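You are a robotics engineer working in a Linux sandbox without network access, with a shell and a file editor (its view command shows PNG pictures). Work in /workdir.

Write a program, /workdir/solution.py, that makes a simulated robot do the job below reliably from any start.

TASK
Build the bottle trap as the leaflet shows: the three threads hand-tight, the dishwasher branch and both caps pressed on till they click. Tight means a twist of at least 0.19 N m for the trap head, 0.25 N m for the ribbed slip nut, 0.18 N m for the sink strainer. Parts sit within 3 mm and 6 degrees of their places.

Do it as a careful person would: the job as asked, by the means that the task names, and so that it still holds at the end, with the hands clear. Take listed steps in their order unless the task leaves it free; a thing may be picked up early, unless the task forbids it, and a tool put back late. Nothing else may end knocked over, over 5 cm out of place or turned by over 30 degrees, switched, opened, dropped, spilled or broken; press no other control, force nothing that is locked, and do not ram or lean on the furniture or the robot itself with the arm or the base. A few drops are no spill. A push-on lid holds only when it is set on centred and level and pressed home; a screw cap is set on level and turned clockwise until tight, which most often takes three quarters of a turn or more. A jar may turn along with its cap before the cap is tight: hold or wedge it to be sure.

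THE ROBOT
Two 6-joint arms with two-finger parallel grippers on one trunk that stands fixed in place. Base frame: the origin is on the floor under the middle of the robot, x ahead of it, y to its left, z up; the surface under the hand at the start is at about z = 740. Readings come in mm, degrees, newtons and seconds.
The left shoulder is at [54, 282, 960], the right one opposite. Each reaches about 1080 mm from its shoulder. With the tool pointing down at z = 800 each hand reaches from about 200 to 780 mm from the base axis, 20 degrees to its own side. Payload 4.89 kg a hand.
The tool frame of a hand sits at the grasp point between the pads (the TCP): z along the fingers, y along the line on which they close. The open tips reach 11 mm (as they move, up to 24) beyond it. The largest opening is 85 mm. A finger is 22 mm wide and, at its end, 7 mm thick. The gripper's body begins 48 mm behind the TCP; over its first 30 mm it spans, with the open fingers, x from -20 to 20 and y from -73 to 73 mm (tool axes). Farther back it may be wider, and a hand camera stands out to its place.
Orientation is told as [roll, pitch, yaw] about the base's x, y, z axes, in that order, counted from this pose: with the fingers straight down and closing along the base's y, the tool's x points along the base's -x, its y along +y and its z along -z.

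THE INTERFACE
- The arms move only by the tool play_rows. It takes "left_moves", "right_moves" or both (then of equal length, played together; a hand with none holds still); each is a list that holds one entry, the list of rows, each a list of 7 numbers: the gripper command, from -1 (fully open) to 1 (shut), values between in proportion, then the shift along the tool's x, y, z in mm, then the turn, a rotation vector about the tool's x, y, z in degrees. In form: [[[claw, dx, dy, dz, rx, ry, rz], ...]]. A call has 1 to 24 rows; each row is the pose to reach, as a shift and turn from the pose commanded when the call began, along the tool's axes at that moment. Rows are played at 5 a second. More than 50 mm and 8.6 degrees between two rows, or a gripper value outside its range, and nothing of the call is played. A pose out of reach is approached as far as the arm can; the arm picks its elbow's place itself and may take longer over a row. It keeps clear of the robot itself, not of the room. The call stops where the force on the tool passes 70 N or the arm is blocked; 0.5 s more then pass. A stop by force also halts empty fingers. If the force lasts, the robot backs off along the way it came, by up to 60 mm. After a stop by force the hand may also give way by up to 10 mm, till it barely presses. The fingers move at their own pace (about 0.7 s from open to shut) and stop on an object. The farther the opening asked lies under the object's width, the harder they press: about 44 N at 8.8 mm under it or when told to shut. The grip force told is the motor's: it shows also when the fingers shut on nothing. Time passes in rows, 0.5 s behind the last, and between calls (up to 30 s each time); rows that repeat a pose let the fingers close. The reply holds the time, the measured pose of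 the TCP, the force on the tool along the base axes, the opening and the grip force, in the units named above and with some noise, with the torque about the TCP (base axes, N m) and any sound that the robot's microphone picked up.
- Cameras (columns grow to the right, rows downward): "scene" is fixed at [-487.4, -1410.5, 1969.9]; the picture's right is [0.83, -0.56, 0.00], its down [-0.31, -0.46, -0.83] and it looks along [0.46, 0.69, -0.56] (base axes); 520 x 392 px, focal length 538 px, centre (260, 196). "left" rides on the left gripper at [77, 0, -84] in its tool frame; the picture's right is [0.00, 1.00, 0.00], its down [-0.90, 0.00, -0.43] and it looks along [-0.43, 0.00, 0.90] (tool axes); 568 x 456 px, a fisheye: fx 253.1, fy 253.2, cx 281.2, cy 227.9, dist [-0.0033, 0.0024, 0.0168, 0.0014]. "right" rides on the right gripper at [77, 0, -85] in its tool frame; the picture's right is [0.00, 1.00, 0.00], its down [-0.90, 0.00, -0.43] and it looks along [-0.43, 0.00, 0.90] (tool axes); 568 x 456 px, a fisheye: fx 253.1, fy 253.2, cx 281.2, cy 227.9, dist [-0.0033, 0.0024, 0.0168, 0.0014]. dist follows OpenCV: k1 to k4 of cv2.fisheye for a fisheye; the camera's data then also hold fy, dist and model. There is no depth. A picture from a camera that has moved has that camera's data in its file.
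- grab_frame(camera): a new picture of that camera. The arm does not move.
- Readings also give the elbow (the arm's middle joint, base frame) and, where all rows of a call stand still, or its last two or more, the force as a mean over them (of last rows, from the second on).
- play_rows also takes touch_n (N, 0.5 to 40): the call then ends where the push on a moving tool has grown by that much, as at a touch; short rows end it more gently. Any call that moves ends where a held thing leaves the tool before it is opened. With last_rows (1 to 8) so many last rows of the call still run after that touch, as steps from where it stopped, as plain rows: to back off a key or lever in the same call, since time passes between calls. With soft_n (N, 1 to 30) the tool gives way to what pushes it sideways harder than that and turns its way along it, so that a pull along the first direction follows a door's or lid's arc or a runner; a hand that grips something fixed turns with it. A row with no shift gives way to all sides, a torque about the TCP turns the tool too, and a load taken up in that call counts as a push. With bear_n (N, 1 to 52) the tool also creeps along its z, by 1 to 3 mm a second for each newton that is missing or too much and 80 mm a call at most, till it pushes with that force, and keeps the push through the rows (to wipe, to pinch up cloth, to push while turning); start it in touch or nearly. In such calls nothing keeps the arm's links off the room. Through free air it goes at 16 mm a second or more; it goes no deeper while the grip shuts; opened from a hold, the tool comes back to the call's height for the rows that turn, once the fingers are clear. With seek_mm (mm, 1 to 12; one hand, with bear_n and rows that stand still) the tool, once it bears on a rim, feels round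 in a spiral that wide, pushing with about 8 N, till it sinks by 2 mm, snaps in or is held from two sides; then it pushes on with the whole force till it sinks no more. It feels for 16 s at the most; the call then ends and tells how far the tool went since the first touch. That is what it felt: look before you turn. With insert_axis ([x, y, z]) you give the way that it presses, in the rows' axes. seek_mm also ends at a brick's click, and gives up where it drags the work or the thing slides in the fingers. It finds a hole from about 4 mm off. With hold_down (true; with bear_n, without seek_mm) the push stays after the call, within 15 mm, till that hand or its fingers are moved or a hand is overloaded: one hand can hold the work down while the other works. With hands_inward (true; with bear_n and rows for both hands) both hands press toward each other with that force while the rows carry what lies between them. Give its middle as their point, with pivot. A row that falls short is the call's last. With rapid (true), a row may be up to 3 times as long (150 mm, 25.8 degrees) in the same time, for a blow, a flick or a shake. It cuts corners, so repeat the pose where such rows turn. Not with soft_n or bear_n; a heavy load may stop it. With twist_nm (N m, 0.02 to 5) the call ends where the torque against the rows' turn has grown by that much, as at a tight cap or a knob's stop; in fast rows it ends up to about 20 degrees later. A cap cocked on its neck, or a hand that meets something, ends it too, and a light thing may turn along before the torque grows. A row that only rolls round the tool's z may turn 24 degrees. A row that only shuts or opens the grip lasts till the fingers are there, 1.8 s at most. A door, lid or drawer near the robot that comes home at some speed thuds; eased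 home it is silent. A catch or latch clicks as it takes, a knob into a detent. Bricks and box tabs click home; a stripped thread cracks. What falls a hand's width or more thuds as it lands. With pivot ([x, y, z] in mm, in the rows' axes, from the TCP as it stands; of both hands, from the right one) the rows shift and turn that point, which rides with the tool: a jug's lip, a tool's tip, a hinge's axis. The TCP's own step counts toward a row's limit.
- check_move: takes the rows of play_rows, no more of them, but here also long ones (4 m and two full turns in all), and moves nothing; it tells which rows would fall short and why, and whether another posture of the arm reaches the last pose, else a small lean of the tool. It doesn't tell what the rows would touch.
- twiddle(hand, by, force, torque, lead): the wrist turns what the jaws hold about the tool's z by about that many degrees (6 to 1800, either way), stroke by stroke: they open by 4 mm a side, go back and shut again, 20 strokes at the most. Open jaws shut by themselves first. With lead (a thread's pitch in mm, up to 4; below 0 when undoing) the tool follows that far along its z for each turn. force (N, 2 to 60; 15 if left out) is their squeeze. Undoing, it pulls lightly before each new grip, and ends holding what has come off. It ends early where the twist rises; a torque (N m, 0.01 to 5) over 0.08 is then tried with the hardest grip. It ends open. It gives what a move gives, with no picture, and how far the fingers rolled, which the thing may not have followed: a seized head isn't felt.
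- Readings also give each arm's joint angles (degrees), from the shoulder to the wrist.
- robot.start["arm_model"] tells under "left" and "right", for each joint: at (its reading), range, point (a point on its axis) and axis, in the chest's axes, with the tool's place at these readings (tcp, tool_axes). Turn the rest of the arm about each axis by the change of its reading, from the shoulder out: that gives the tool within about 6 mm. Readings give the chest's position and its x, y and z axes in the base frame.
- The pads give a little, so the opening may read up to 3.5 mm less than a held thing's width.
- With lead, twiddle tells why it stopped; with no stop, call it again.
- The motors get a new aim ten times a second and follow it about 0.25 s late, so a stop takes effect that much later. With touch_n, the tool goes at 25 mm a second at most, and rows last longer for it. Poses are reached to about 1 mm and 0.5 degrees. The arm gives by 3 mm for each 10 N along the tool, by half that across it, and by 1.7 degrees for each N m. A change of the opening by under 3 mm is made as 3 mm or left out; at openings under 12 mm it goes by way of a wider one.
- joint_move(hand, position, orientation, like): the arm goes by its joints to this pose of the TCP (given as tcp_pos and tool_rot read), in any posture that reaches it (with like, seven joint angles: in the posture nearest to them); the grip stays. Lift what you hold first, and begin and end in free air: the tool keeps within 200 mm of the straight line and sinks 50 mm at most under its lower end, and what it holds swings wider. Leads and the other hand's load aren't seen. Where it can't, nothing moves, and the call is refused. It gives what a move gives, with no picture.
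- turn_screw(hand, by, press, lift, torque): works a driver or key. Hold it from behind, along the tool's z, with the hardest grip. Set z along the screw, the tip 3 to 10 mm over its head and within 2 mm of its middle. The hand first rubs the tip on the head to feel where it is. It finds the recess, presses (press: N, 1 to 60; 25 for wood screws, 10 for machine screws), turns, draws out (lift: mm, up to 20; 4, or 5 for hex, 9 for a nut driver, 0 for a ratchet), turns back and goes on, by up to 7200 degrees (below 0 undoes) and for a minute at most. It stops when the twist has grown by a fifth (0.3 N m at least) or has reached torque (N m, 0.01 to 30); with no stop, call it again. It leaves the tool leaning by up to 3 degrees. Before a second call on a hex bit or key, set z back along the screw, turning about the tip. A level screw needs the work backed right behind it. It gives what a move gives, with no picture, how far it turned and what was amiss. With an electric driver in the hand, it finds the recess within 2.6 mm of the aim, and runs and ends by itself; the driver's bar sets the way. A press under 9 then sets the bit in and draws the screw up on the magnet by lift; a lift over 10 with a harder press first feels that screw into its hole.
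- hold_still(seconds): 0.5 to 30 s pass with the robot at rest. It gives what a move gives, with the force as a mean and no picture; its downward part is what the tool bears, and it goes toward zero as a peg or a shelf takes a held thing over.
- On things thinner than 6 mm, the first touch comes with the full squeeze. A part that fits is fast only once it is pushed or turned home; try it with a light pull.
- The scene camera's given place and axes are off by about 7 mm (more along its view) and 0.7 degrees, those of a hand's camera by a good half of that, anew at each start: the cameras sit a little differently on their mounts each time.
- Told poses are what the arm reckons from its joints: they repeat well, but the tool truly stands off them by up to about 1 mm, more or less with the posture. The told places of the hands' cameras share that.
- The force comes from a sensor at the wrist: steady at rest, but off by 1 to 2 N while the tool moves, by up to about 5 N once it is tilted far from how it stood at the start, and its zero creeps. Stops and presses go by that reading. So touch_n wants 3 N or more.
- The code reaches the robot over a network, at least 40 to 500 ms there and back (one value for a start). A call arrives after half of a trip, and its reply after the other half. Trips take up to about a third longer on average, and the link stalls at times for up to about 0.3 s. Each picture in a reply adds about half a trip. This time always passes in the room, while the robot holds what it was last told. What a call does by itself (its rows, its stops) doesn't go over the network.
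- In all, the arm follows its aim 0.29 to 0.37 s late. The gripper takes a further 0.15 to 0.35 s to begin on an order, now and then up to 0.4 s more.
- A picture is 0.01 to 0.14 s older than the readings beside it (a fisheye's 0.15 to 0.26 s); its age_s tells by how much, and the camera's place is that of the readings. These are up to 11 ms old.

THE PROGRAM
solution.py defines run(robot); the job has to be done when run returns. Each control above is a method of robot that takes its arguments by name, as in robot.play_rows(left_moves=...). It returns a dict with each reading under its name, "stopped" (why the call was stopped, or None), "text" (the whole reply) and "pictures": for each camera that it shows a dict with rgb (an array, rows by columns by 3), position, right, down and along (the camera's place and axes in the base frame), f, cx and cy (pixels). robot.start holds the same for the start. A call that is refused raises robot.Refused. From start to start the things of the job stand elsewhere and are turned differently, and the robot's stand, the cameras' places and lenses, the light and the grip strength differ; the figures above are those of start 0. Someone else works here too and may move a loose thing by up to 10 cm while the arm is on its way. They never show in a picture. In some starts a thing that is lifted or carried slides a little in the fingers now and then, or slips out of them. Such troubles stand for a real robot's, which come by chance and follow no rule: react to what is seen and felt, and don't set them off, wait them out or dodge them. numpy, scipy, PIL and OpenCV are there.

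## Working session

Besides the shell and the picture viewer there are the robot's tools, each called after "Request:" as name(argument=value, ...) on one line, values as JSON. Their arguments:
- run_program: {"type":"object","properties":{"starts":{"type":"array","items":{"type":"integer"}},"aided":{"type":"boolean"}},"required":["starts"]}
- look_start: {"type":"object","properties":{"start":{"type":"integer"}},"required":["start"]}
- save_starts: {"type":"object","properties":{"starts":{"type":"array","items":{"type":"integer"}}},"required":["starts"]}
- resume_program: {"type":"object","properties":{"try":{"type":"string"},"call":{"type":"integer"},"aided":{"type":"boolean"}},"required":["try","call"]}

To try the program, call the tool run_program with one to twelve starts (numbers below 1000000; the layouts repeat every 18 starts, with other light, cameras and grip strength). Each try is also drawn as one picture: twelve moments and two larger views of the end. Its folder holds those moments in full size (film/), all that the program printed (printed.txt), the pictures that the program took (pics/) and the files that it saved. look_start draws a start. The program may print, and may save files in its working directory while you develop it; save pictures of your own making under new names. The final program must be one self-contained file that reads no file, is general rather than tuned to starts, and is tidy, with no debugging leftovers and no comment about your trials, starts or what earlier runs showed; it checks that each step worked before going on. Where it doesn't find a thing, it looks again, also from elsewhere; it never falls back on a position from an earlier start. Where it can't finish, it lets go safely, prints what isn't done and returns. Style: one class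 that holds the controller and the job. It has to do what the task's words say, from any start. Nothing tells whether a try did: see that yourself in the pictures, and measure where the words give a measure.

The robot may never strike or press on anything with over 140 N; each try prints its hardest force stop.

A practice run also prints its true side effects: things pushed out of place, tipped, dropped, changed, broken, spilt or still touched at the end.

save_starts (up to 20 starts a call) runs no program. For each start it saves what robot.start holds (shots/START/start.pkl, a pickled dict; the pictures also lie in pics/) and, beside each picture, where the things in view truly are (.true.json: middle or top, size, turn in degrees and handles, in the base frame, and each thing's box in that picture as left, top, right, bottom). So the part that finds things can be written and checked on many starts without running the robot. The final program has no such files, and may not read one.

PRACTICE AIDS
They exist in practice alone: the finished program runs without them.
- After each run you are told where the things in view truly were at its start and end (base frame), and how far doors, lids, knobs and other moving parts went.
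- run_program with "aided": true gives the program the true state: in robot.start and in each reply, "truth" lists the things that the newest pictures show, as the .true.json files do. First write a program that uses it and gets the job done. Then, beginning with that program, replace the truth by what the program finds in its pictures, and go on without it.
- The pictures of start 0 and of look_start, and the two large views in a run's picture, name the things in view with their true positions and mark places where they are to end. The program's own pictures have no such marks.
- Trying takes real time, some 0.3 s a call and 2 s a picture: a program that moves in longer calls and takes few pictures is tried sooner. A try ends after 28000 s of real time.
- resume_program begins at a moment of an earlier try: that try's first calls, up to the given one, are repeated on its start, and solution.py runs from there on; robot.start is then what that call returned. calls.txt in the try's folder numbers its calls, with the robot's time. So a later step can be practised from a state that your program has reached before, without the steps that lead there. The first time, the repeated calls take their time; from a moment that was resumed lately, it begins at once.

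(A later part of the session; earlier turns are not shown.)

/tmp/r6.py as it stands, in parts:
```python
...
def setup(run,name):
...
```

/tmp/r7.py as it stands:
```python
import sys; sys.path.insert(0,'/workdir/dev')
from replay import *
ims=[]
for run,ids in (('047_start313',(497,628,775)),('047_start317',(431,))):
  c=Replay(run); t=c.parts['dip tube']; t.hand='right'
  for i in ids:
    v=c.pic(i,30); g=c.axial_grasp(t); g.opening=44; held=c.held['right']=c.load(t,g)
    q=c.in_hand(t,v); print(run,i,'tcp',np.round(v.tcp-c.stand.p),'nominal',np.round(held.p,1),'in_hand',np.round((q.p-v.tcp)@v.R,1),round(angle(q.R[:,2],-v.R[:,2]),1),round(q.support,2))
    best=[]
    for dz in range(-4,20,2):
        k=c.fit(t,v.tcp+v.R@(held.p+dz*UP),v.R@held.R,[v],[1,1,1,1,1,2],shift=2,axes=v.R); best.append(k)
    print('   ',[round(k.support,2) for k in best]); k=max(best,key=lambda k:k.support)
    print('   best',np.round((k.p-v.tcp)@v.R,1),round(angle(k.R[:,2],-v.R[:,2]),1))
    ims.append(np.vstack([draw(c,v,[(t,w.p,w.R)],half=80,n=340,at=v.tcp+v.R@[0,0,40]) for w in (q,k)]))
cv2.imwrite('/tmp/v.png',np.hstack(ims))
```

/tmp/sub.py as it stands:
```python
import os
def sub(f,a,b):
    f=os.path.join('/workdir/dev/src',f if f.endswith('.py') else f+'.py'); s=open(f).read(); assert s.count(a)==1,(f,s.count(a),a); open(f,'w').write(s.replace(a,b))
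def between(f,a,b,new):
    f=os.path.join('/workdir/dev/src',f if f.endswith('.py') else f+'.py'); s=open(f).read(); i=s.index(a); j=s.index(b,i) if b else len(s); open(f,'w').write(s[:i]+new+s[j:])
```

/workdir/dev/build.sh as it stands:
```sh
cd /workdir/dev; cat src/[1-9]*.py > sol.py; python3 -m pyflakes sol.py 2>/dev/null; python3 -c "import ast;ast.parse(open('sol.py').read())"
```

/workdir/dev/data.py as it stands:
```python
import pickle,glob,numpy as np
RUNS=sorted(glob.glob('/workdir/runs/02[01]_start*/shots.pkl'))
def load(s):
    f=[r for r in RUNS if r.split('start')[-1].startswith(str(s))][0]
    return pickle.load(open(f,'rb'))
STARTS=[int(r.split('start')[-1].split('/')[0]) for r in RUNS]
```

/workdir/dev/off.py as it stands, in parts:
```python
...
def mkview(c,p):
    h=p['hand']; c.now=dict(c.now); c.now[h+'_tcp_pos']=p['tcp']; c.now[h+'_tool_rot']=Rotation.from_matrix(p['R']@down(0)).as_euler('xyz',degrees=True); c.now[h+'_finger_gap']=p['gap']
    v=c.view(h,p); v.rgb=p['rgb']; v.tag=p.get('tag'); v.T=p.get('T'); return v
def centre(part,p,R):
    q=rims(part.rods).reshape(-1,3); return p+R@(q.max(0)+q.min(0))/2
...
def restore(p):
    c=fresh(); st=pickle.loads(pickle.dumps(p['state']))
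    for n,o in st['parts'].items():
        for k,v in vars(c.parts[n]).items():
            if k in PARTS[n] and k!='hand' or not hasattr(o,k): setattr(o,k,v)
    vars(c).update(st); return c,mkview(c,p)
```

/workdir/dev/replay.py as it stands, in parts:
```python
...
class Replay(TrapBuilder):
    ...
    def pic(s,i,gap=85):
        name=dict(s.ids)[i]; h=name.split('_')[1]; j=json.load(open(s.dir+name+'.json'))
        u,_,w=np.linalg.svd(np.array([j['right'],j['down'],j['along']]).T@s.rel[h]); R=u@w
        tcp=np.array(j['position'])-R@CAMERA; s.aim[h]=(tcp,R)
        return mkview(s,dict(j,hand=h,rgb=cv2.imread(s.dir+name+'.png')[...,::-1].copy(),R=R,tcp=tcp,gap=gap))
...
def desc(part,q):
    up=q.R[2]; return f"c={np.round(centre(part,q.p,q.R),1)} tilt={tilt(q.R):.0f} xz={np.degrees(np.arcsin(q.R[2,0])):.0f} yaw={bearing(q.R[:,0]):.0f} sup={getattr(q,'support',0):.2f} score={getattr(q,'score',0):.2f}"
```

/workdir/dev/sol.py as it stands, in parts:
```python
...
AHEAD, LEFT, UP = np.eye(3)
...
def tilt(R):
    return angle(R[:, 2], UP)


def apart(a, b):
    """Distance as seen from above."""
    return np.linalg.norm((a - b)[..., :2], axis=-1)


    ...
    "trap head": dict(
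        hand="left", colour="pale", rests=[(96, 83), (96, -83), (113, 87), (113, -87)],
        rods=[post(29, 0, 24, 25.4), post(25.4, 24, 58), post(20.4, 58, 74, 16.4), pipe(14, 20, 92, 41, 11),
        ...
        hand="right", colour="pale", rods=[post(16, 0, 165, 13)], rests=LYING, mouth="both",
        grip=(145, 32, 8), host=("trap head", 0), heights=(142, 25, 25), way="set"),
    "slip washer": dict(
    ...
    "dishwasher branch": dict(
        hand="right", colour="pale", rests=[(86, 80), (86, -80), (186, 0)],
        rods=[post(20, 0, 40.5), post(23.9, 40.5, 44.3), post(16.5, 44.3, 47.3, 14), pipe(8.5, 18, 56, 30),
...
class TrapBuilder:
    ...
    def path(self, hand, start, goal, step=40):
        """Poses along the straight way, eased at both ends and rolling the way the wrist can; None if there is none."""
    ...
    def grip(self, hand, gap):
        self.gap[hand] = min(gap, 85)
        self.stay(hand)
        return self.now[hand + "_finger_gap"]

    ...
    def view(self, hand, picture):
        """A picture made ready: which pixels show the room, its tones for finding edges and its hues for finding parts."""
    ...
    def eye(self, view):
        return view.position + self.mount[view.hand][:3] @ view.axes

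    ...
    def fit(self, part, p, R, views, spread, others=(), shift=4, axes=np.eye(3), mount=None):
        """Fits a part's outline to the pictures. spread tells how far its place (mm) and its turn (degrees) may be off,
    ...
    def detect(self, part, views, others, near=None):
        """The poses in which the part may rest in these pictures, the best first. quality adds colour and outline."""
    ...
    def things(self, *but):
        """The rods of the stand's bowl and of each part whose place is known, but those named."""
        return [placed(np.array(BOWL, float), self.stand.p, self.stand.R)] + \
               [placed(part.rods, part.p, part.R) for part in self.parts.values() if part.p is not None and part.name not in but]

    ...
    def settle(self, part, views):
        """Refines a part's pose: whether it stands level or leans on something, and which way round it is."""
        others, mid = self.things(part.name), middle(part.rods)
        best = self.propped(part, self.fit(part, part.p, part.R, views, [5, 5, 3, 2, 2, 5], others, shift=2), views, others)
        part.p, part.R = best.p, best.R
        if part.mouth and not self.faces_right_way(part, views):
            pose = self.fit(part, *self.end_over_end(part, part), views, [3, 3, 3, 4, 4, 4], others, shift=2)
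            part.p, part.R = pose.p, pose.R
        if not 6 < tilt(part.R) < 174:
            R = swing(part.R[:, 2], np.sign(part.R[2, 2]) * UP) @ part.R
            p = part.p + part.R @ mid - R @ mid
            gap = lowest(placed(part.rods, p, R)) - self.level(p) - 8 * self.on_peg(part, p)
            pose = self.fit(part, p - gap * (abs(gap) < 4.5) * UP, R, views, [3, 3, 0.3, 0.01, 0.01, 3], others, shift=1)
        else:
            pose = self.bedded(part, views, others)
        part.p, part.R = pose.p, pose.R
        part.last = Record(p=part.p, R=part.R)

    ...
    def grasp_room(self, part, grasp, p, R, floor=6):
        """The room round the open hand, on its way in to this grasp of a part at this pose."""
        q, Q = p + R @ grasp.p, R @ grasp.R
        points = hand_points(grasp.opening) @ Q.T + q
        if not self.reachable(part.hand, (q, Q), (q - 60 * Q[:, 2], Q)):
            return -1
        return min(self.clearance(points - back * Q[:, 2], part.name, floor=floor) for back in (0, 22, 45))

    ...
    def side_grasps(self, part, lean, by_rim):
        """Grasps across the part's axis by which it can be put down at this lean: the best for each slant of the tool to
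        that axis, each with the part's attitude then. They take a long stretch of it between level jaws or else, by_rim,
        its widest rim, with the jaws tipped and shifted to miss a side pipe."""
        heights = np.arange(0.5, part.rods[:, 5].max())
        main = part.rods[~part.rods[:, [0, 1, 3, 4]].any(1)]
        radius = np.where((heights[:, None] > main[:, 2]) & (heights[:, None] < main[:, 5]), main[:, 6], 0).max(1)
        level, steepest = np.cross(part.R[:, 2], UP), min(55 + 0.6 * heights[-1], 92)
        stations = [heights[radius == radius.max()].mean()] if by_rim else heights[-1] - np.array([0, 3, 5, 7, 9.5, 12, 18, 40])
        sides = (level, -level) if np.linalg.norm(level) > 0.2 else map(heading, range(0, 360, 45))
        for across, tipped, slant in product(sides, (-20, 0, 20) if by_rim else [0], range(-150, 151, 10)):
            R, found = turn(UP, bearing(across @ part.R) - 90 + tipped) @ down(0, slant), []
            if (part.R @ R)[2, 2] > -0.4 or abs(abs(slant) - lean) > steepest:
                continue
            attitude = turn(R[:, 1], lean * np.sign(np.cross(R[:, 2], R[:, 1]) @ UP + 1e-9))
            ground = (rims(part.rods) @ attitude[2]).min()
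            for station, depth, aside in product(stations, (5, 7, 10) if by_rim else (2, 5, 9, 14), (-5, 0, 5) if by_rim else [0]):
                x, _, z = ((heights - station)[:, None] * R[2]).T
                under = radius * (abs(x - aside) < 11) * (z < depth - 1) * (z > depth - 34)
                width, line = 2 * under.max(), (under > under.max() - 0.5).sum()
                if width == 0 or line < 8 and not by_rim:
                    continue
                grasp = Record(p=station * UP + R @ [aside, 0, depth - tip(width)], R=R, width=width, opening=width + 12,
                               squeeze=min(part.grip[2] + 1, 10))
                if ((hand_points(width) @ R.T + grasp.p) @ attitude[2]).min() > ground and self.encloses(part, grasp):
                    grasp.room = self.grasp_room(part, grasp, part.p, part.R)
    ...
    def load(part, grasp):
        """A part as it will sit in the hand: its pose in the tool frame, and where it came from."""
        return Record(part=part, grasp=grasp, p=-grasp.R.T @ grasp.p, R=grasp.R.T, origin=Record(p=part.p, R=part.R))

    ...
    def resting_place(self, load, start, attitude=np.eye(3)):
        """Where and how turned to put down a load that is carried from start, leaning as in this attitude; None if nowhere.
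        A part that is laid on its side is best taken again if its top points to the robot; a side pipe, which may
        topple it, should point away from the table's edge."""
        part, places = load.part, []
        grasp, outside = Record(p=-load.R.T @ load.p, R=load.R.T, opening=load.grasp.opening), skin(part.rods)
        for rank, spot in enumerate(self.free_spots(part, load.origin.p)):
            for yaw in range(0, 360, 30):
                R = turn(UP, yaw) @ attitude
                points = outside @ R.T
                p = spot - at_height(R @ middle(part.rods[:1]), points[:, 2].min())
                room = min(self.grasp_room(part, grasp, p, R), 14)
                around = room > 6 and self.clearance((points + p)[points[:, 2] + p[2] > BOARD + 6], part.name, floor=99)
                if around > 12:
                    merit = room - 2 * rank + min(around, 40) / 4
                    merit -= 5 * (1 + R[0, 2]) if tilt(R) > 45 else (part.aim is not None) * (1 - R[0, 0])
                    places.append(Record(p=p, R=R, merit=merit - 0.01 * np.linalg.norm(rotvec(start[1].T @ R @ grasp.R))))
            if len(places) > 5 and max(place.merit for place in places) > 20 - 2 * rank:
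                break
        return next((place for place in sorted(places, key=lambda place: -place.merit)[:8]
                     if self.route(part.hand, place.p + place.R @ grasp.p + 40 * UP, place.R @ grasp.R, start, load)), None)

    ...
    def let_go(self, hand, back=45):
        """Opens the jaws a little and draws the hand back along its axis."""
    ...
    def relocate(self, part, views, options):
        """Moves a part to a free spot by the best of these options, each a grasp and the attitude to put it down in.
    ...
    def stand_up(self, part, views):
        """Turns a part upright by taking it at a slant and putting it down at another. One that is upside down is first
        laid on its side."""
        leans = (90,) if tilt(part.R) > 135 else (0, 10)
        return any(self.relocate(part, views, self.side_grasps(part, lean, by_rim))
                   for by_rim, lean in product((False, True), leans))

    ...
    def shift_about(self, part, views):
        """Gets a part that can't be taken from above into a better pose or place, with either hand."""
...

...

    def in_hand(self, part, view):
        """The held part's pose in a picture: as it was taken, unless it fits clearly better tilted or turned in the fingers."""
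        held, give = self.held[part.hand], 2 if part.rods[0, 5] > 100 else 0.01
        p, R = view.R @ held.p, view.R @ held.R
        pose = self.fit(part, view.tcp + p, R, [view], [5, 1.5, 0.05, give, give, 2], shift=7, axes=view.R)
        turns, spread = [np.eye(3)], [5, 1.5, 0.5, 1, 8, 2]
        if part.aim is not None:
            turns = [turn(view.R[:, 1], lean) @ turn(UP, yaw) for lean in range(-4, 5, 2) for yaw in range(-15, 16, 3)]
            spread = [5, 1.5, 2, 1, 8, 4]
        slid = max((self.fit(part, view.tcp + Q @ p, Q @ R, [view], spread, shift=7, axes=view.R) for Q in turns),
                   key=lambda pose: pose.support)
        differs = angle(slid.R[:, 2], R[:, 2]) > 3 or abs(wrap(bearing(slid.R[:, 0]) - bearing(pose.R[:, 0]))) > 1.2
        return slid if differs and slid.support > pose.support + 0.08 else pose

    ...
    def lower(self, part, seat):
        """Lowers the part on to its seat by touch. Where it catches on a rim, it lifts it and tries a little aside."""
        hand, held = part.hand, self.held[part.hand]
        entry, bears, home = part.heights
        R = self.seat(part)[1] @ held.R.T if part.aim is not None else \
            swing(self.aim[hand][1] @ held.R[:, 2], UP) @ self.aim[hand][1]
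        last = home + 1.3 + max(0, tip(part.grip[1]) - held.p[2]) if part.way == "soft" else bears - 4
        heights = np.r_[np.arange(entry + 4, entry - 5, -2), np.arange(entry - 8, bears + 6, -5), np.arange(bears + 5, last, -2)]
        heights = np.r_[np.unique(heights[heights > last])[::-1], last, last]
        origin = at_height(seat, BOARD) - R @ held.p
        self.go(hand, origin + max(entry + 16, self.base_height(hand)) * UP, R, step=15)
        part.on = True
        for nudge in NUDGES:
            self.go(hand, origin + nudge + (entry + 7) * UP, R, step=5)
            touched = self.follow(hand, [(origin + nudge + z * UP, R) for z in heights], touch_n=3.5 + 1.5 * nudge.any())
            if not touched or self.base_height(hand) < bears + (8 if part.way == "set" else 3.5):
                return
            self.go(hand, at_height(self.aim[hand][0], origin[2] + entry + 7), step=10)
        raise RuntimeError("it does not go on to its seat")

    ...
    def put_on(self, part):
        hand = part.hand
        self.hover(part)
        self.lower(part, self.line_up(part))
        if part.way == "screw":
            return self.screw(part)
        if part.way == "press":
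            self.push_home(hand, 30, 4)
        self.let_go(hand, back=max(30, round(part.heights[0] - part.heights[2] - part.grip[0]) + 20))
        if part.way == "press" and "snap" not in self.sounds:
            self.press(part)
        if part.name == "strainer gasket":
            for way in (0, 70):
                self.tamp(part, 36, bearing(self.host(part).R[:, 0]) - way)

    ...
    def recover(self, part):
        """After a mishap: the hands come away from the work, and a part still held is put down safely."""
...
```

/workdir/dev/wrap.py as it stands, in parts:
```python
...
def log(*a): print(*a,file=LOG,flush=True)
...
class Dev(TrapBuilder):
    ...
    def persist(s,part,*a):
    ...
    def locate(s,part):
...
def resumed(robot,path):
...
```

```bash
cd /workdir; python3 - <<'E'
import sys; sys.path.insert(0,'/tmp')
from sub import *
between('8_mount','''    def in_hand(self, part, view):''','''        turns, spread = [np.eye(3)]''','''    def in_hand(self, part, view):
        """The held part's pose in a picture: as it was taken, unless it fits clearly better sunk, tilted or turned."""
        held, tall = self.held[part.hand], part.rods[0, 5] > 100
        p, R, give = view.R @ held.p, view.R @ held.R, 2 if tall else 0.01
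        pose = self.fit(part, view.tcp + p, R, [view], [5, 1.5, 0.05, give, give, 2], shift=7, axes=view.R)
        if tall:
            sunk = max((self.fit(part, view.tcp + p - sag * UP, R, [view], [1, 1, 1, 1, 1, 2], shift=2, axes=view.R)
                        for sag in range(6, 27, 2)), key=lambda pose: pose.support)
            if sunk.support > pose.support + 0.06:
                return sunk
''')
sub('8_mount','''bears + (8 if part.way == "set" else 3.5):''','''bears + (max(8, 0.3 * (entry - bears)) if part.way == "set" else 3.5):''')
sub('8_mount','''        self.let_go(hand, back=max(30, round(part.heights[0] - part.heights[2] - part.grip[0]) + 20))
''','''        self.let_go(hand, back=max(30, round(max(part.heights[0] - part.heights[2] + 20, part.rods[0, 5] + 10) - part.grip[0])))
''')
sub('2_parts','grip=(145, 32, 8)','grip=(138, 32, 8)')
sub('2_parts','rests=[(96, 83), (96, -83), (113, 87), (113, -87)]','rests=[(96, 83), (96, -83), (113, 87), (113, -87), (176, 0)]')
sub('6_find','        if not 6 < tilt(part.R) < 174:\n','        if tilt(part.R) < 6 or tilt(part.R) > 174 and part.aim is None:\n')
sub('7_grasp','''                room = min(self.grasp_room(part, grasp, p, R), 14)
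''','''                if apart(p, load.origin.p) < 30 and np.trace(R.T @ load.origin.R) > 2.8:       # that would change nothing
                    continue
                room = min(self.grasp_room(part, grasp, p, R), 14)
''')
E
sh dev/build.sh; awk 'length>130{print FILENAME": "FNR}' dev/sol.py; export OMP_NUM_THREADS=1
cat > /tmp/r9.py <<'E'
import sys; sys.path.insert(0,'/tmp')
from r6 import *
for run,sets in (('047_start317',(((555,559),[635,-190,779.]),((578,582,585),[620,-235,770.]),((633,636),[520,-230,770.]),((1556,1559,1562),[520,-230,770.]))),('047_start313',(((1344,1347),[660,115,779.]),((1875,1879,1883),[677,134,770.])))):
  c,b=setup(run,'dishwasher branch')
  if '313' in run: c.parts['sink strainer'].p=np.array([581,53,752.]); c.parts['sink strainer'].R=np.eye(3)
  for ids,near in sets:
    views=[c.pic(i) for i in ids]
    found=c.detect(b,views,c.things(b.name),near=np.array(near))
    for q in found[:2]: print(ids,desc(b,q))
    b.p,b.R=found[0].p,found[0].R; c.settle(b,views); print('  ->',desc(b,b))
    if tilt(b.R)>40: print(c.stand_up(b,[]))
E
python3 /tmp/r9.py > /tmp/a.txt 2>&1 & sed -i 's/g=c.axial_grasp(t);/t.grip=(145,32,8); g=c.axial_grasp(t);/' /tmp/r7.py; python3 /tmp/r7.py | grep in_hand; wait; cat /tmp/a.txt; cat dev/wrap.py dev/res.sh dev/stub.py; grep -n grab runs/047_start317/calls.txt | sed -n 60,85p | tr '\n' ' '
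```

```text
dev/sol.py: 989
047_start313 497 tcp [ 39.  10. 327.] nominal [  0.    0.  168.8] in_hand [ 1.000e-01 -1.700e+00  1.861e+02] 0.9 0.83
047_start313 628 tcp [ 38.  11. 328.] nominal [  0.    0.  168.8] in_hand [-1.000e-01 -3.000e-01  1.828e+02] 0.4 0.82
047_start313 775 tcp [ 38.  10. 327.] nominal [  0.    0.  168.8] in_hand [ -1.1   0.7 168.8] 0.2 0.76
047_start317 431 tcp [ 35.  19. 327.] nominal [  0.    0.  168.8] in_hand [ 7.000e-01 -1.000e-01  1.688e+02] 0.4 0.76
(555, 559) c=[ 635.5 -189.6  779.2] tilt=0 xz=0 yaw=90 sup=0.76 score=0.61
(555, 559) c=[ 634.9 -190.9  774.8] tilt=174 xz=6 yaw=89 sup=0.34 score=0.47
  -> c=[ 635.5 -189.6  779.2] tilt=0 xz=0 yaw=90 sup=0.00 score=0.00
(578, 582, 585) c=[ 609.3 -218.1  772.6] tilt=86 xz=-9 yaw=78 sup=0.64 score=0.76
(578, 582, 585) c=[ 609.2 -216.8  773.7] tilt=174 xz=6 yaw=85 sup=0.35 score=0.55
  -> c=[ 609.  -218.5  770.1] tilt=86 xz=-16 yaw=79 sup=0.00 score=0.00
  grasp [ -3.6 -12.2  53.2] slant 50 47.8 15.3
  place [ 550. -239.  752.] 0 22.2
True
(633, 636) c=[ 531.7 -230.6  772. ] tilt=85 xz=-10 yaw=136 sup=0.60 score=0.83
(633, 636) c=[ 534.2 -230.2  768. ] tilt=86 xz=-10 yaw=151 sup=0.28 score=0.63
  -> c=[ 531.5 -231.   769.9] tilt=85 xz=-16 yaw=137 sup=0.00 score=0.00
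  grasp [ -3.5 -12.3  53.2] slant 50 47.8 22.3
  place [ 550. -239.  752.] 0 21.9
True
(1556, 1559, 1562) c=[ 507.4 -231.4  777.1] tilt=174 xz=6 yaw=97 sup=0.63 score=0.50
(1556, 1559, 1562) c=[ 508.  -232.7  780.2] tilt=0 xz=0 yaw=98 sup=0.34 score=0.44
  -> c=[ 507.4 -231.4  776.7] tilt=174 xz=6 yaw=97 sup=0.00 score=0.00
  grasp [ 6.  -4.7  9.1] slant 120 40.0 15.0
  place [ 570. -242.  776.] 90 22.8
True
(1344, 1347) c=[701.2 123.1 779.1] tilt=0 xz=0 yaw=30 sup=0.71 score=0.73
(1344, 1347) c=[701.2 123.1 779.1] tilt=0 xz=0 yaw=30 sup=0.71 score=0.73
  -> c=[701.2 123.1 779. ] tilt=0 xz=0 yaw=30 sup=0.00 score=0.00
(1875, 1879, 1883) c=[677.8 133.9 771.1] tilt=85 xz=-11 yaw=94 sup=0.53 score=0.62
(1875, 1879, 1883) c=[677.  132.1 771.3] tilt=86 xz=-10 yaw=111 sup=0.20 score=0.51
  -> c=[677.6 133.5 769.9] tilt=85 xz=-14 yaw=94 sup=0.00 score=0.00
  grasp [ -3.1 -12.4  53.2] slant 50 47.8 20.3
  place [686. 114. 752.] 0 22.5
True
"""dev wrapper: logs truth next to the estimates, keeps pictures and state"""
import os,pickle,time,traceback,copy,numpy as np,sys
import sol
from sol import *
LOG=open('log.txt','w')
def log(*a): print(*a,file=LOG,flush=True)
sol.print=lambda *a:(log('!!',*a),print(*a))
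def f(v,n=1): return ','.join(f'{x:.{n}f}' for x in np.ravel(v))
class Spy:
    def __init__(s,r): s.r=r; s.start=r.start; s.Refused=r.Refused; s.n=0; s.T={}
    def __getattr__(s,k):
        def call(**a):
            o=getattr(s.r,k)(**a); s.n+=1; s.T.update({t['name']:t for t in o.get('truth') or []})
            if o.get('stopped') and 'as much as was asked' not in o['stopped'] and 'torque grew' not in o['stopped']: log('   STOP',s.n,o['stopped'][:150])
            if 'heard' in o.get('text','') and 'snap' not in o['text']: log('   HEARD',s.n,o['text'].partition('heard')[2][:30].split('\n')[0])
            return o
        return call
class Dev(TrapBuilder):
    def __init__(s,robot):
        if 'arm_model' not in robot.start: robot.start['arm_model']=pickle.load(open('/workdir/shots/0/start.pkl','rb'))['arm_model']
        super().__init__(Spy(robot)); s.pics=open('pics.pkl','wb'); s.k=0; s.tag=''
    def view(s,hand,picture):
        v=super().view(hand,picture); v.k=s.k; s.k+=1
        fr=[x.name for x in traceback.extract_stack()[-7:-2]]
        pickle.dump(dict(picture,hand=hand,tcp=v.tcp,R=v.R,gap=s.now[hand+'_finger_gap'],T=dict(s.robot.T),tag=s.tag,where=fr,n=s.robot.n,state=s.state()),s.pics); s.pics.flush(); return v
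    def state(s): return copy.deepcopy({k:getattr(s,k) for k in('aim','gap','held','mount','wood','parts','stand')})
    def err(s,part,p=None,R=None):
        t=s.robot.T.get(part.name); p,R=(part.p,part.R) if p is None else (p,R)
        if p is None: return 'none'
        q=rims(part.rods).reshape(-1,3); c=p+R@(q.max(0)+q.min(0))/2
        if not t: return f"c={f(c-at_height(s.stand.p,0),0)} t{tilt(R):.0f} y{bearing(R[:,0]):.0f}"
        return f"err={f(c-t['centre'])} t{tilt(R):.0f}/{t['tilt']}"+(f" y{bearing(R[:,0]):.1f}/{t['yaw']}" if part.aim is not None else '')
    def survey(s):
        super().survey(); log('survey',s.robot.n,'S',f(s.stand.p),f'{bearing(s.stand.R[:,0]):.1f}',*[f(m) for m in s.mount.values()],'missing',[n for n,p in s.parts.items() if p.p is None])
    def persist(s,part,*a):
        s.tag=part.name; pickle.dump(s.state(),open(f'state_{s.robot.n}.pkl','wb')); log(f'== {part.name} call {s.robot.n} pic {s.k} t={s.now["time_s"]}'); return super().persist(part,*a)
    def locate(s,part):
        v=super().locate(part); log(f'  located q={s.q} {s.err(part)}'); return v
    def detect(s,*a,**k):
        o=super().detect(*a,**k); s.q=f'{o[0].score:.2f}+{o[0].support:.2f}' if o else '-'; return o
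    def fit(s,*a,**k):
        o=super().fit(*a,**k); s.sup=getattr(s,'sup',[])[-4:]+[o.support]; return o
    def pinch(s,h): r=super().pinch(h); log(f'   pinch {s.gap[h]:.2f} {r:.2f}'); return r
    def tint(s,*a): s.tn=super().tint(*a); return s.tn
    def close_on(s,part,g):
        try: super().close_on(part,g)
        finally: h=part.hand; log(f"  grip room={g.room:.0f} slant={angle(g.R[:,2],-UP):.0f} w={g.width:.1f} g={s.now[h+'_finger_gap']}/{s.now[h+'_finger_force']} F={f(s.force(h))}")
    def line_up(s,part):
        h=s.held[part.hand]; p0=h.p; q0=s.seat(part)[0]; r=q0; p,R=s.pose(part.hand)
        try: r=super().line_up(part); return r
        finally:
            t=s.robot.T.get(part.name); q=rims(part.rods).reshape(-1,3)
            tr=f" true d={f((t['centre']-p)@R-p0-h.grasp.R.T@(q.max(0)+q.min(0))/2,0)} t{t['tilt']}" if t else ''
            log(f"  lineup held d={f(h.p-p0)} tilt={angle(h.R[:,2],-UP):.1f}{tr} seat d={f((r-q0)[:2])} sup={f(s.sup[-4:],2)} tint={getattr(s,'tn',9):.2f}")
    def follow(s,hand,poses,**o):
        r=super().follow(hand,poses,**o)
        if o.get('touch_n') in (3.5,5.0) and sys._getframe(1).f_code.co_name=='lower': log(f"  lowered z={s.base_height(hand):.1f} want {s.held[hand].part.heights[1]} {'touch' if r else 'free'} F={f(s.force(hand))} {s.sounds[:8].strip()}")
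        return r
    def roll(s,hand,deg,rate,**o):
        a=s.wrist_roll(hand); r=super().roll(hand,deg,rate,**o)
        if o:
            s.tot=getattr(s,'tot',0)+s.wrist_roll(hand)-a
            if r or rate<2: log(f"  stroke {s.wrist_roll(hand)-a:.0f} tot {s.tot:.0f} {'stop' if r else ''} Mz={s.now[hand+'_moment'][2]} z={s.base_height(hand):.1f}")
        return r
    def screw(s,part): s.tot=0; super().screw(part)
    def push_home(s,hand,limit,d):
        r=super().push_home(hand,limit,d); log(f"  push {'snap' in s.sounds} tips={s.pose(hand)[0][2]-tip(s.now[hand+'_finger_gap'])-BOARD:.1f}"); return r
    def put_down(s,hand,place):
        part=s.held[hand].part; super().put_down(hand,place); log('  put down',part.name,f(place.p-s.stand.p,0),f'lean {tilt(place.R):.0f} dz={part.p[2]-place.p[2]:.1f}')
    def inspect(s,part):
        r=super().inspect(part); b=s.best; t=s.robot.T.get(part.name,{})
        log(f"  inspect {r[1]} d={f(b.p-s.seat(part)[0])} t={tilt(b.R):.1f} sup={b.support:.2f} tint={b.tint:.2f} {s.err(part)} {t.get('foot_top_z','')}"); return r
def mx(*a,**k):
    o=max(*a,**k)
    if isinstance(o,Record) and hasattr(o,'tint'): Dev.best=o
    return o
sol.max=mx
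def run(robot):
    c=Dev(robot)
    try: c.build()
    except Exception: log(traceback.format_exc()); raise
    log('end',c.robot.n,c.now['time_s'],'cpu',round(time.process_time()))
def resumed(robot,path):
    c=Dev(robot); st=pickle.load(open('/workdir/runs/'+path,'rb'))
    for n,o in st['parts'].items():
        for k,v in vars(c.parts[n]).items():
            if k in PARTS[n] and k!="hand" or not hasattr(o,k): setattr(o,k,v)
    vars(c).update(st); return c
sed "s#STATE#$1/state_$2.pkl#; s/COUNT/${3:-13}/" /workdir/dev/res.py > /workdir/solution.py
import sys; sys.path.insert(0,'/workdir/dev')
from wrap import run
395:395 710.1 s grab_frame 398:398 716.1 s grab_frame 401:401 724.6 s grab_frame 404:404 730.6 s grab_frame 407:407 736.5 s grab_frame 415:415 751.4 s grab_frame 424:424 766.6 s grab_frame 428:428 774.0 s grab_frame 432:432 783.0 s grab_frame 436:436 793.6 s grab_frame 439:439 797.3 s grab_frame 449:449 818.7 s grab_frame 497:497 919.2 s grab_frame 500:500 925.2 s grab_frame 503:503 932.5 s grab_frame 507:507 943.1 s grab_frame 511:511 952.6 s grab_frame 523:523 972.4 s grab_frame 526:526 978.4 s grab_frame 529:529 982.3 s grab_frame 532:532 988.3 s grab_frame 538:538 1007.7 s grab_frame 555:555 1042.8 s grab_frame 558:558 1048.8 s grab_frame 563:563 1065.4 s grab_frame 578:578 1089.2 s grab_frame 
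```

```bash
cd /workdir; python3 - <<'E'
import sys; sys.path.insert(0,'/tmp')
from sub import *
sub('2_parts','rests=[(86, 80), (86, -80), (186, 0)]','rests=[(86, 77), (86, -77), (186, 0)]')
sub('7_grasp','''            for station, depth, aside in product(stations, (5, 7, 10) if by_rim else (2, 5, 9, 14), (-5, 0, 5) if by_rim else [0]):
''','''            for station, depth, aside in product(stations, depths, asides):
''')
sub('7_grasp','''        sides = (level, -level) if''','''        depths, asides = ((5, 7, 10), (-5, 0, 5)) if by_rim else ((2, 5, 9, 14), [0])
        sides = (level, -level) if''')
E
sh dev/build.sh; awk 'length>130{print FILENAME": "FNR}' dev/sol.py; export OMP_NUM_THREADS=1; cat dev/res.py; cat > /tmp/mkstate.py <<'E'
import sys; sys.path.insert(0,'/tmp')
from r6 import *
import copy
c,b=setup('047_start317','dishwasher branch')
for q in c.parts.values():
    if q.done: q.hand=q.fitter; q.fast=q.way in('screw','press'); q.threaded=q.way=='screw'
b.mishaps=1
pickle.dump({k:getattr(c,k) for k in('mount','wood','parts','stand')},open('/workdir/runs/047_start317/state_521.pkl','wb'))
print({n:(q.fitter,None if q.p is None else np.round(q.p)) for n,q in c.parts.items()})
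E
python3 /tmp/mkstate.py; sed -n 508,524p runs/047_start317/calls.txt; sh dev/res.sh 047_start317 521 9; cat solution.py
```

```text
import sys; sys.path.insert(0,'/workdir/dev')
from wrap import *
def run(robot):
    c=resumed(robot,'STATE')
    c.survey=lambda:None
    todo=[p for p in c.parts.values() if not p.done][COUNT:]
    orig=c.install
    def install(part):
        if any(part is q for q in todo): raise LookupError('enough')
        return orig(part)
    c.install=install
    try: c.build()
    except Exception: log(traceback.format_exc()); raise
    log('end',c.robot.n,c.now['time_s'],'cpu',round(time.process_time()))
{'catch cup': ('left', array([685.,   1., 774.])), 'bowl seal': ('left', array([685.,   1., 830.])), 'trap head': ('left', array([685.,   1., 820.])), 'vent float': ('left', array([685., -63., 875.])), 'vent cap': ('left', array([685., -63., 880.])), 'dip tube': ('right', array([685.,   1., 777.])), 'slip washer': ('right', array([685.,   1., 894.])), 'ribbed slip nut': ('right', array([685.,   1., 885.])), 'dishwasher branch': ('right', array([ 635., -210.,  752.])), 'spigot cap': ('right', array([ 496., -373.,  740.])), 'strainer gasket': ('right', array([ 635., -299.,  760.])), 'sink strainer': ('right', array([ 734., -139.,  753.])), 'strainer insert': ('right', array([ 735., -219.,  751.]))}
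508 948.9 s play_rows
509 951.4 s play_rows
510 952.5 s play_rows
511 952.6 s grab_frame
512 954.0 s play_rows
513 956.3 s play_rows
514 957.8 s play_rows
515 959.7 s play_rows
516 961.2 s play_rows
517 963.2 s play_rows
518 964.9 s play_rows
519 966.4 s play_rows
520 968.0 s play_rows
521 971.2 s play_rows
522 972.3 s play_rows
523 972.4 s grab_frame
524 977.2 s play_rows
import sys; sys.path.insert(0,'/workdir/dev')
from wrap import *
def run(robot):
    c=resumed(robot,'047_start317/state_521.pkl')
    c.survey=lambda:None
    todo=[p for p in c.parts.values() if not p.done][9:]
    orig=c.install
    def install(part):
        if any(part is q for q in todo): raise LookupError('enough')
        return orig(part)
    c.install=install
    try: c.build()
    except Exception: log(traceback.format_exc()); raise
    log('end',c.robot.n,c.now['time_s'],'cpu',round(time.process_time()))
```

```bash
cd /workdir; cat > solution.py <<'E'
import sys; sys.path.insert(0,'/workdir/dev')
from wrap import *
def run(robot):
    c=resumed(robot,'047_start317/state_521.pkl'); b=c.parts['dishwasher branch']
    try:
        c.gap['right']=62
        for goal in (0,90,0,90,0,90,180):
            for k in range(3):
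                try:
                    views=c.locate(b); log('goal',goal,'now',round(tilt(b.R)),'x up',round(np.degrees(np.arcsin(b.R[2,0]))))
                    if abs(tilt(b.R)-goal)<30: break
                    ok=c.shift_about(b,views) if goal==0 else any(c.relocate(b,views,c.side_grasps(b,goal,r)) for r in (False,True))
                    log('  ->',ok)
                    if not ok: break
                except RuntimeError as e:
                    log('!!',e); c.recover(b)
        log('install',c.persist(b,c.install,4))
    except Exception: log(traceback.format_exc()); raise
    log('end',c.robot.n,c.now['time_s'],'cpu',round(time.process_time()))
E
```

```text
(no output)
```

Request:
resume_program(try="047_start317", call=520, aided=true)

```text
start 317: the program ran to its end; ended at 1464 s after 275 calls; force stops 0; side effects: none; picture: runs/048_start317/film.png
truly, at the start (base frame, mm): catch cup middle [512.0, 156.0, 785.0], turned 28.0 degrees; bowl seal middle [545.0, 250.0, 763.0], turned -90.0 degrees; vent float middle [768.0, 189.0, 764.0], turned 172.0 degrees; dip tube middle [601.0, -370.0, 822.0], turned 114.0 degrees; slip washer middle [535.0, -140.0, 764.0], turned -90.0 degrees; strainer gasket middle [635.0, -300.0, 763.0], turned -90.0 degrees; strainer insert middle [735.0, -220.0, 770.0], turned -90.0 degrees; trap head middle [666.0, 176.0, 775.0], turned -65.0 degrees; vent cap middle [651.0, 380.0, 755.0], turned 0.0 degrees; ribbed slip nut middle [544.0, -240.0, 763.0], turned -126.0 degrees; dishwasher branch middle [635.0, -190.0, 779.0], turned -90.0 degrees; spigot cap middle [496.0, -373.0, 750.0], turned -62.0 degrees; sink strainer middle [735.0, -140.0, 772.0], turned -90.0 degrees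; trap bowl stand middle [685.0, 0.0, 791.0], turned -90.0 degrees; trap parts board middle [740.0, 0.0, 761.0], turned -90.0 degrees; leaflet middle [889.0, 0.0, 885.0], turned -90.0 degrees
truly, at the end (base frame, mm): catch cup middle [685.0, 0.0, 807.0], turned 118.0 degrees; bowl seal middle [685.0, 0.0, 833.0], turned 26.0 degrees; vent float middle [686.0, -63.0, 887.0], turned 141.0 degrees; dip tube middle [686.0, 1.0, 859.0], turned 24.0 degrees; slip washer middle [685.0, 1.0, 898.0], turned -135.0 degrees; strainer gasket middle [635.0, -300.0, 763.0], turned -90.0 degrees; strainer insert middle [735.0, -220.0, 770.0], turned -90.0 degrees; trap head middle [686.0, -31.0, 857.0], turned -89.0 degrees; vent cap middle [686.0, -64.0, 893.0], turned 26.0 degrees; ribbed slip nut middle [685.0, 0.0, 896.0], turned 78.0 degrees; dishwasher branch middle [685.0, 21.0, 951.0], turned -89.0 degrees; spigot cap middle [496.0, -373.0, 750.0], turned -62.0 degrees; sink strainer middle [735.0, -140.0, 772.0], turned -90.0 degrees; trap bowl stand middle [685.0, 0.0, 791.0], turned -90.0 degrees; leaflet middle [889.0, 0.0, 885.0], turned -90.0 degrees; trap parts board middle [740.0, 0.0, 761.0], turned -90.0 degrees
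```

```bash
cd /workdir; cat runs/048_start317/log.txt | cut -c1-170
```

```text
  located q=0.80+0.52 err=0.2,-0.1,1.4 t85/85 y78.7/-101.0
goal 0 now 85 x up -15
  grip room=16 slant=50 w=47.8 g=47.3/22.9 F=1.5,-0.1,0.2
  put down dishwasher branch -135,-240,-0 lean 0 dz=0.5
  -> True
  located q=0.72+0.77 err=0.2,0.3,0.5 t0/0 y59.3/-121.0
goal 0 now 0 x up 0
  located q=0.72+0.82 err=0.4,0.3,0.2 t0/0 y59.4/-121.0
goal 90 now 0 x up 0
  grip room=13 slant=40 w=40.0 g=40.3/23.5 F=0.6,-0.1,-1.3
  put down dishwasher branch -120,-254,63 lean 90 dz=3.1
  -> True
  located q=0.78+0.60 err=0.4,-0.2,1.5 t85/85 y-135.3/45.0
goal 90 now 85 x up -15
  located q=0.78+0.66 err=0.3,-0.3,1.5 t85/85 y-135.5/45.0
goal 0 now 85 x up -15
  grip room=24 slant=50 w=47.8 g=47.3/21.4 F=1.0,-0.4,-0.1
   STOP 80 stopped in row 6 (right hand): the held thing left the tool; the commanded pose is now the measured one
!! it slipped out of the fingers
  located q=0.84+0.64 err=-0.0,-0.2,0.0 t84/85 y-160.7/19.0
goal 0 now 84 x up -16
  grip room=17 slant=50 w=47.8 g=47.6/22.4 F=0.3,0.1,0.3
  put down dishwasher branch -135,-240,-0 lean 0 dz=0.1
  -> True
  located q=0.71+0.67 err=0.5,-0.3,0.4 t0/0 y-88.5/91.0
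goal 0 now 0 x up 0
  located q=0.63+0.76 err=0.7,-0.8,0.5 t0/0 y-88.4/91.0
goal 90 now 0 x up 0
  grip room=13 slant=40 w=40.0 g=44.4/25.1 F=0.8,-0.8,0.4
!! the jaws did not get hold of it
  located q=0.70+0.75 err=0.1,-0.8,0.3 t0/0 y-88.7/91.0
goal 90 now 0 x up 0
  grip room=13 slant=40 w=40.0 g=44.4/25.3 F=0.6,-0.5,0.7
!! the jaws did not get hold of it
  located q=0.70+0.78 err=0.5,0.1,0.2 t0/0 y-89.2/91.0
goal 90 now 0 x up 0
  grip room=13 slant=40 w=40.0 g=44.4/24.6 F=1.1,-0.1,0.9
!! the jaws did not get hold of it
  located q=0.71+0.75 err=0.8,-0.3,0.3 t0/0 y-89.5/91.0
goal 0 now 0 x up 0
  located q=0.71+0.77 err=0.7,-0.2,0.3 t0/0 y-89.5/91.0
goal 90 now 0 x up 0
  grip room=13 slant=40 w=40.0 g=44.4/25.3 F=0.4,0.2,0.8
!! the jaws did not get hold of it
  located q=0.71+0.72 err=0.1,-0.0,0.3 t0/0 y-89.8/90.0
goal 90 now 0 x up 0
  grip room=13 slant=40 w=40.0 g=44.1/24.9 F=1.3,0.1,0.6
!! the jaws did not get hold of it
  located q=0.71+0.75 err=0.3,-0.3,0.3 t0/0 y-90.0/90.0
goal 90 now 0 x up 0
  grip room=13 slant=40 w=40.0 g=43.5/24.7 F=0.9,-0.4,0.0
!! the jaws did not get hold of it
  located q=0.68+0.75 err=-0.1,-0.6,0.4 t0/0 y-91.4/89.0
goal 180 now 0 x up 0
  -> False
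== dishwasher branch call 218 pic 44 t=1371.5
  located q=0.69+0.79 err=-0.3,-0.5,0.3 t0/0 y-91.5/89.0
  grip room=20 slant=0 w=47.8 g=48.1/23.0 F=0.7,0.4,-0.1
  lineup held d=-0.3,0.3,-0.0 tilt=0.0 true d=0,0,0 t0 seat d=0.1,0.4 sup=0.58,0.59,0.61,0.80 tint=9.00
  lowered z=191.8 want 173.2 touch F=0.3,0.1,0.0 
  lowered z=191.7 want 173.2 touch F=0.0,-0.3,0.0 
  lowered z=191.4 want 173.2 touch F=0.1,-0.8,0.6 
  lowered z=174.1 want 173.2 touch F=0.3,0.0,1.2 
  push False tips=208.3
  push True tips=215.4
  inspect True d=0.6,0.1,0.0 t=0.4 sup=0.73 tint=0.89 err=0.2,0.6,0.0 t0/0 y90.6/-89.0 [924.0, 978.0]
install True
end 275 1463.7 cpu 51
```

```bash
cd /workdir; export OMP_NUM_THREADS=1; cat > /tmp/r10.py <<'E'
import sys; sys.path.insert(0,'/workdir/dev')
from off import *
G=pickle.load(open('/tmp/groups.pkl','rb')); name=sys.argv[1]; t0=time.time(); out=[]
for g in G:
    g=g if isinstance(g,dict) else dict(zip(('run','name','views','take'),g))
    if g['name']!=name or time.time()-t0>110: continue
    c,v=restore(g['views'][-1]); views=[mkview(c,p) for p in g['views'][:2]]; b=c.parts[name]; T=g['views'][-1]['T'].get(name)
    if T is None: continue
    f=c.detect(b,views,c.things(name),near=np.array(T['centre'],float))
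    b.p,b.R=f[0].p,f[0].R; c.settle(b,views)
    out.append(f"{tilt(b.R):.0f}/{T['tilt']}:{np.linalg.norm(centre(b,b.p,b.R)-T['centre']):.1f}")
print(name,len(out),' '.join(out))
E
python3 /tmp/r10.py 'trap head' > /tmp/a.txt 2>&1 & python3 /tmp/r10.py 'dishwasher branch'; wait; cat /tmp/a.txt; cp dev/sol.py dev/sol_v7.py; cp dev/sol.py solution.py
```

```text
dishwasher branch 9 111/7:187.6 84/85:0.9 85/85:3.0 84/85:4.0 85/85:1.9 84/85:0.6 84/85:0.8 84/85:3.8 85/85:3.2
trap head 33 113/113:1.7 96/96:0.8 95/96:1.9 97/96:1.1 95/96:1.3 96/96:1.3 95/96:1.4 96/96:1.5 96/96:1.9 95/96:1.1 97/96:1.5 113/113:1.6 95/96:1.3 95/96:0.7 95/96:0.9 96/96:1.2 95/96:1.2 95/96:0.6 95/96:1.0 96/96:1.0 96/96:0.9 95/96:0.9 96/96:1.3 96/96:0.6 95/96:1.1 96/96:0.5 96/96:1.3 97/96:0.9 95/96:0.9 95/96:1.2 96/96:0.9 96/96:1.2 96/96:1.3
```

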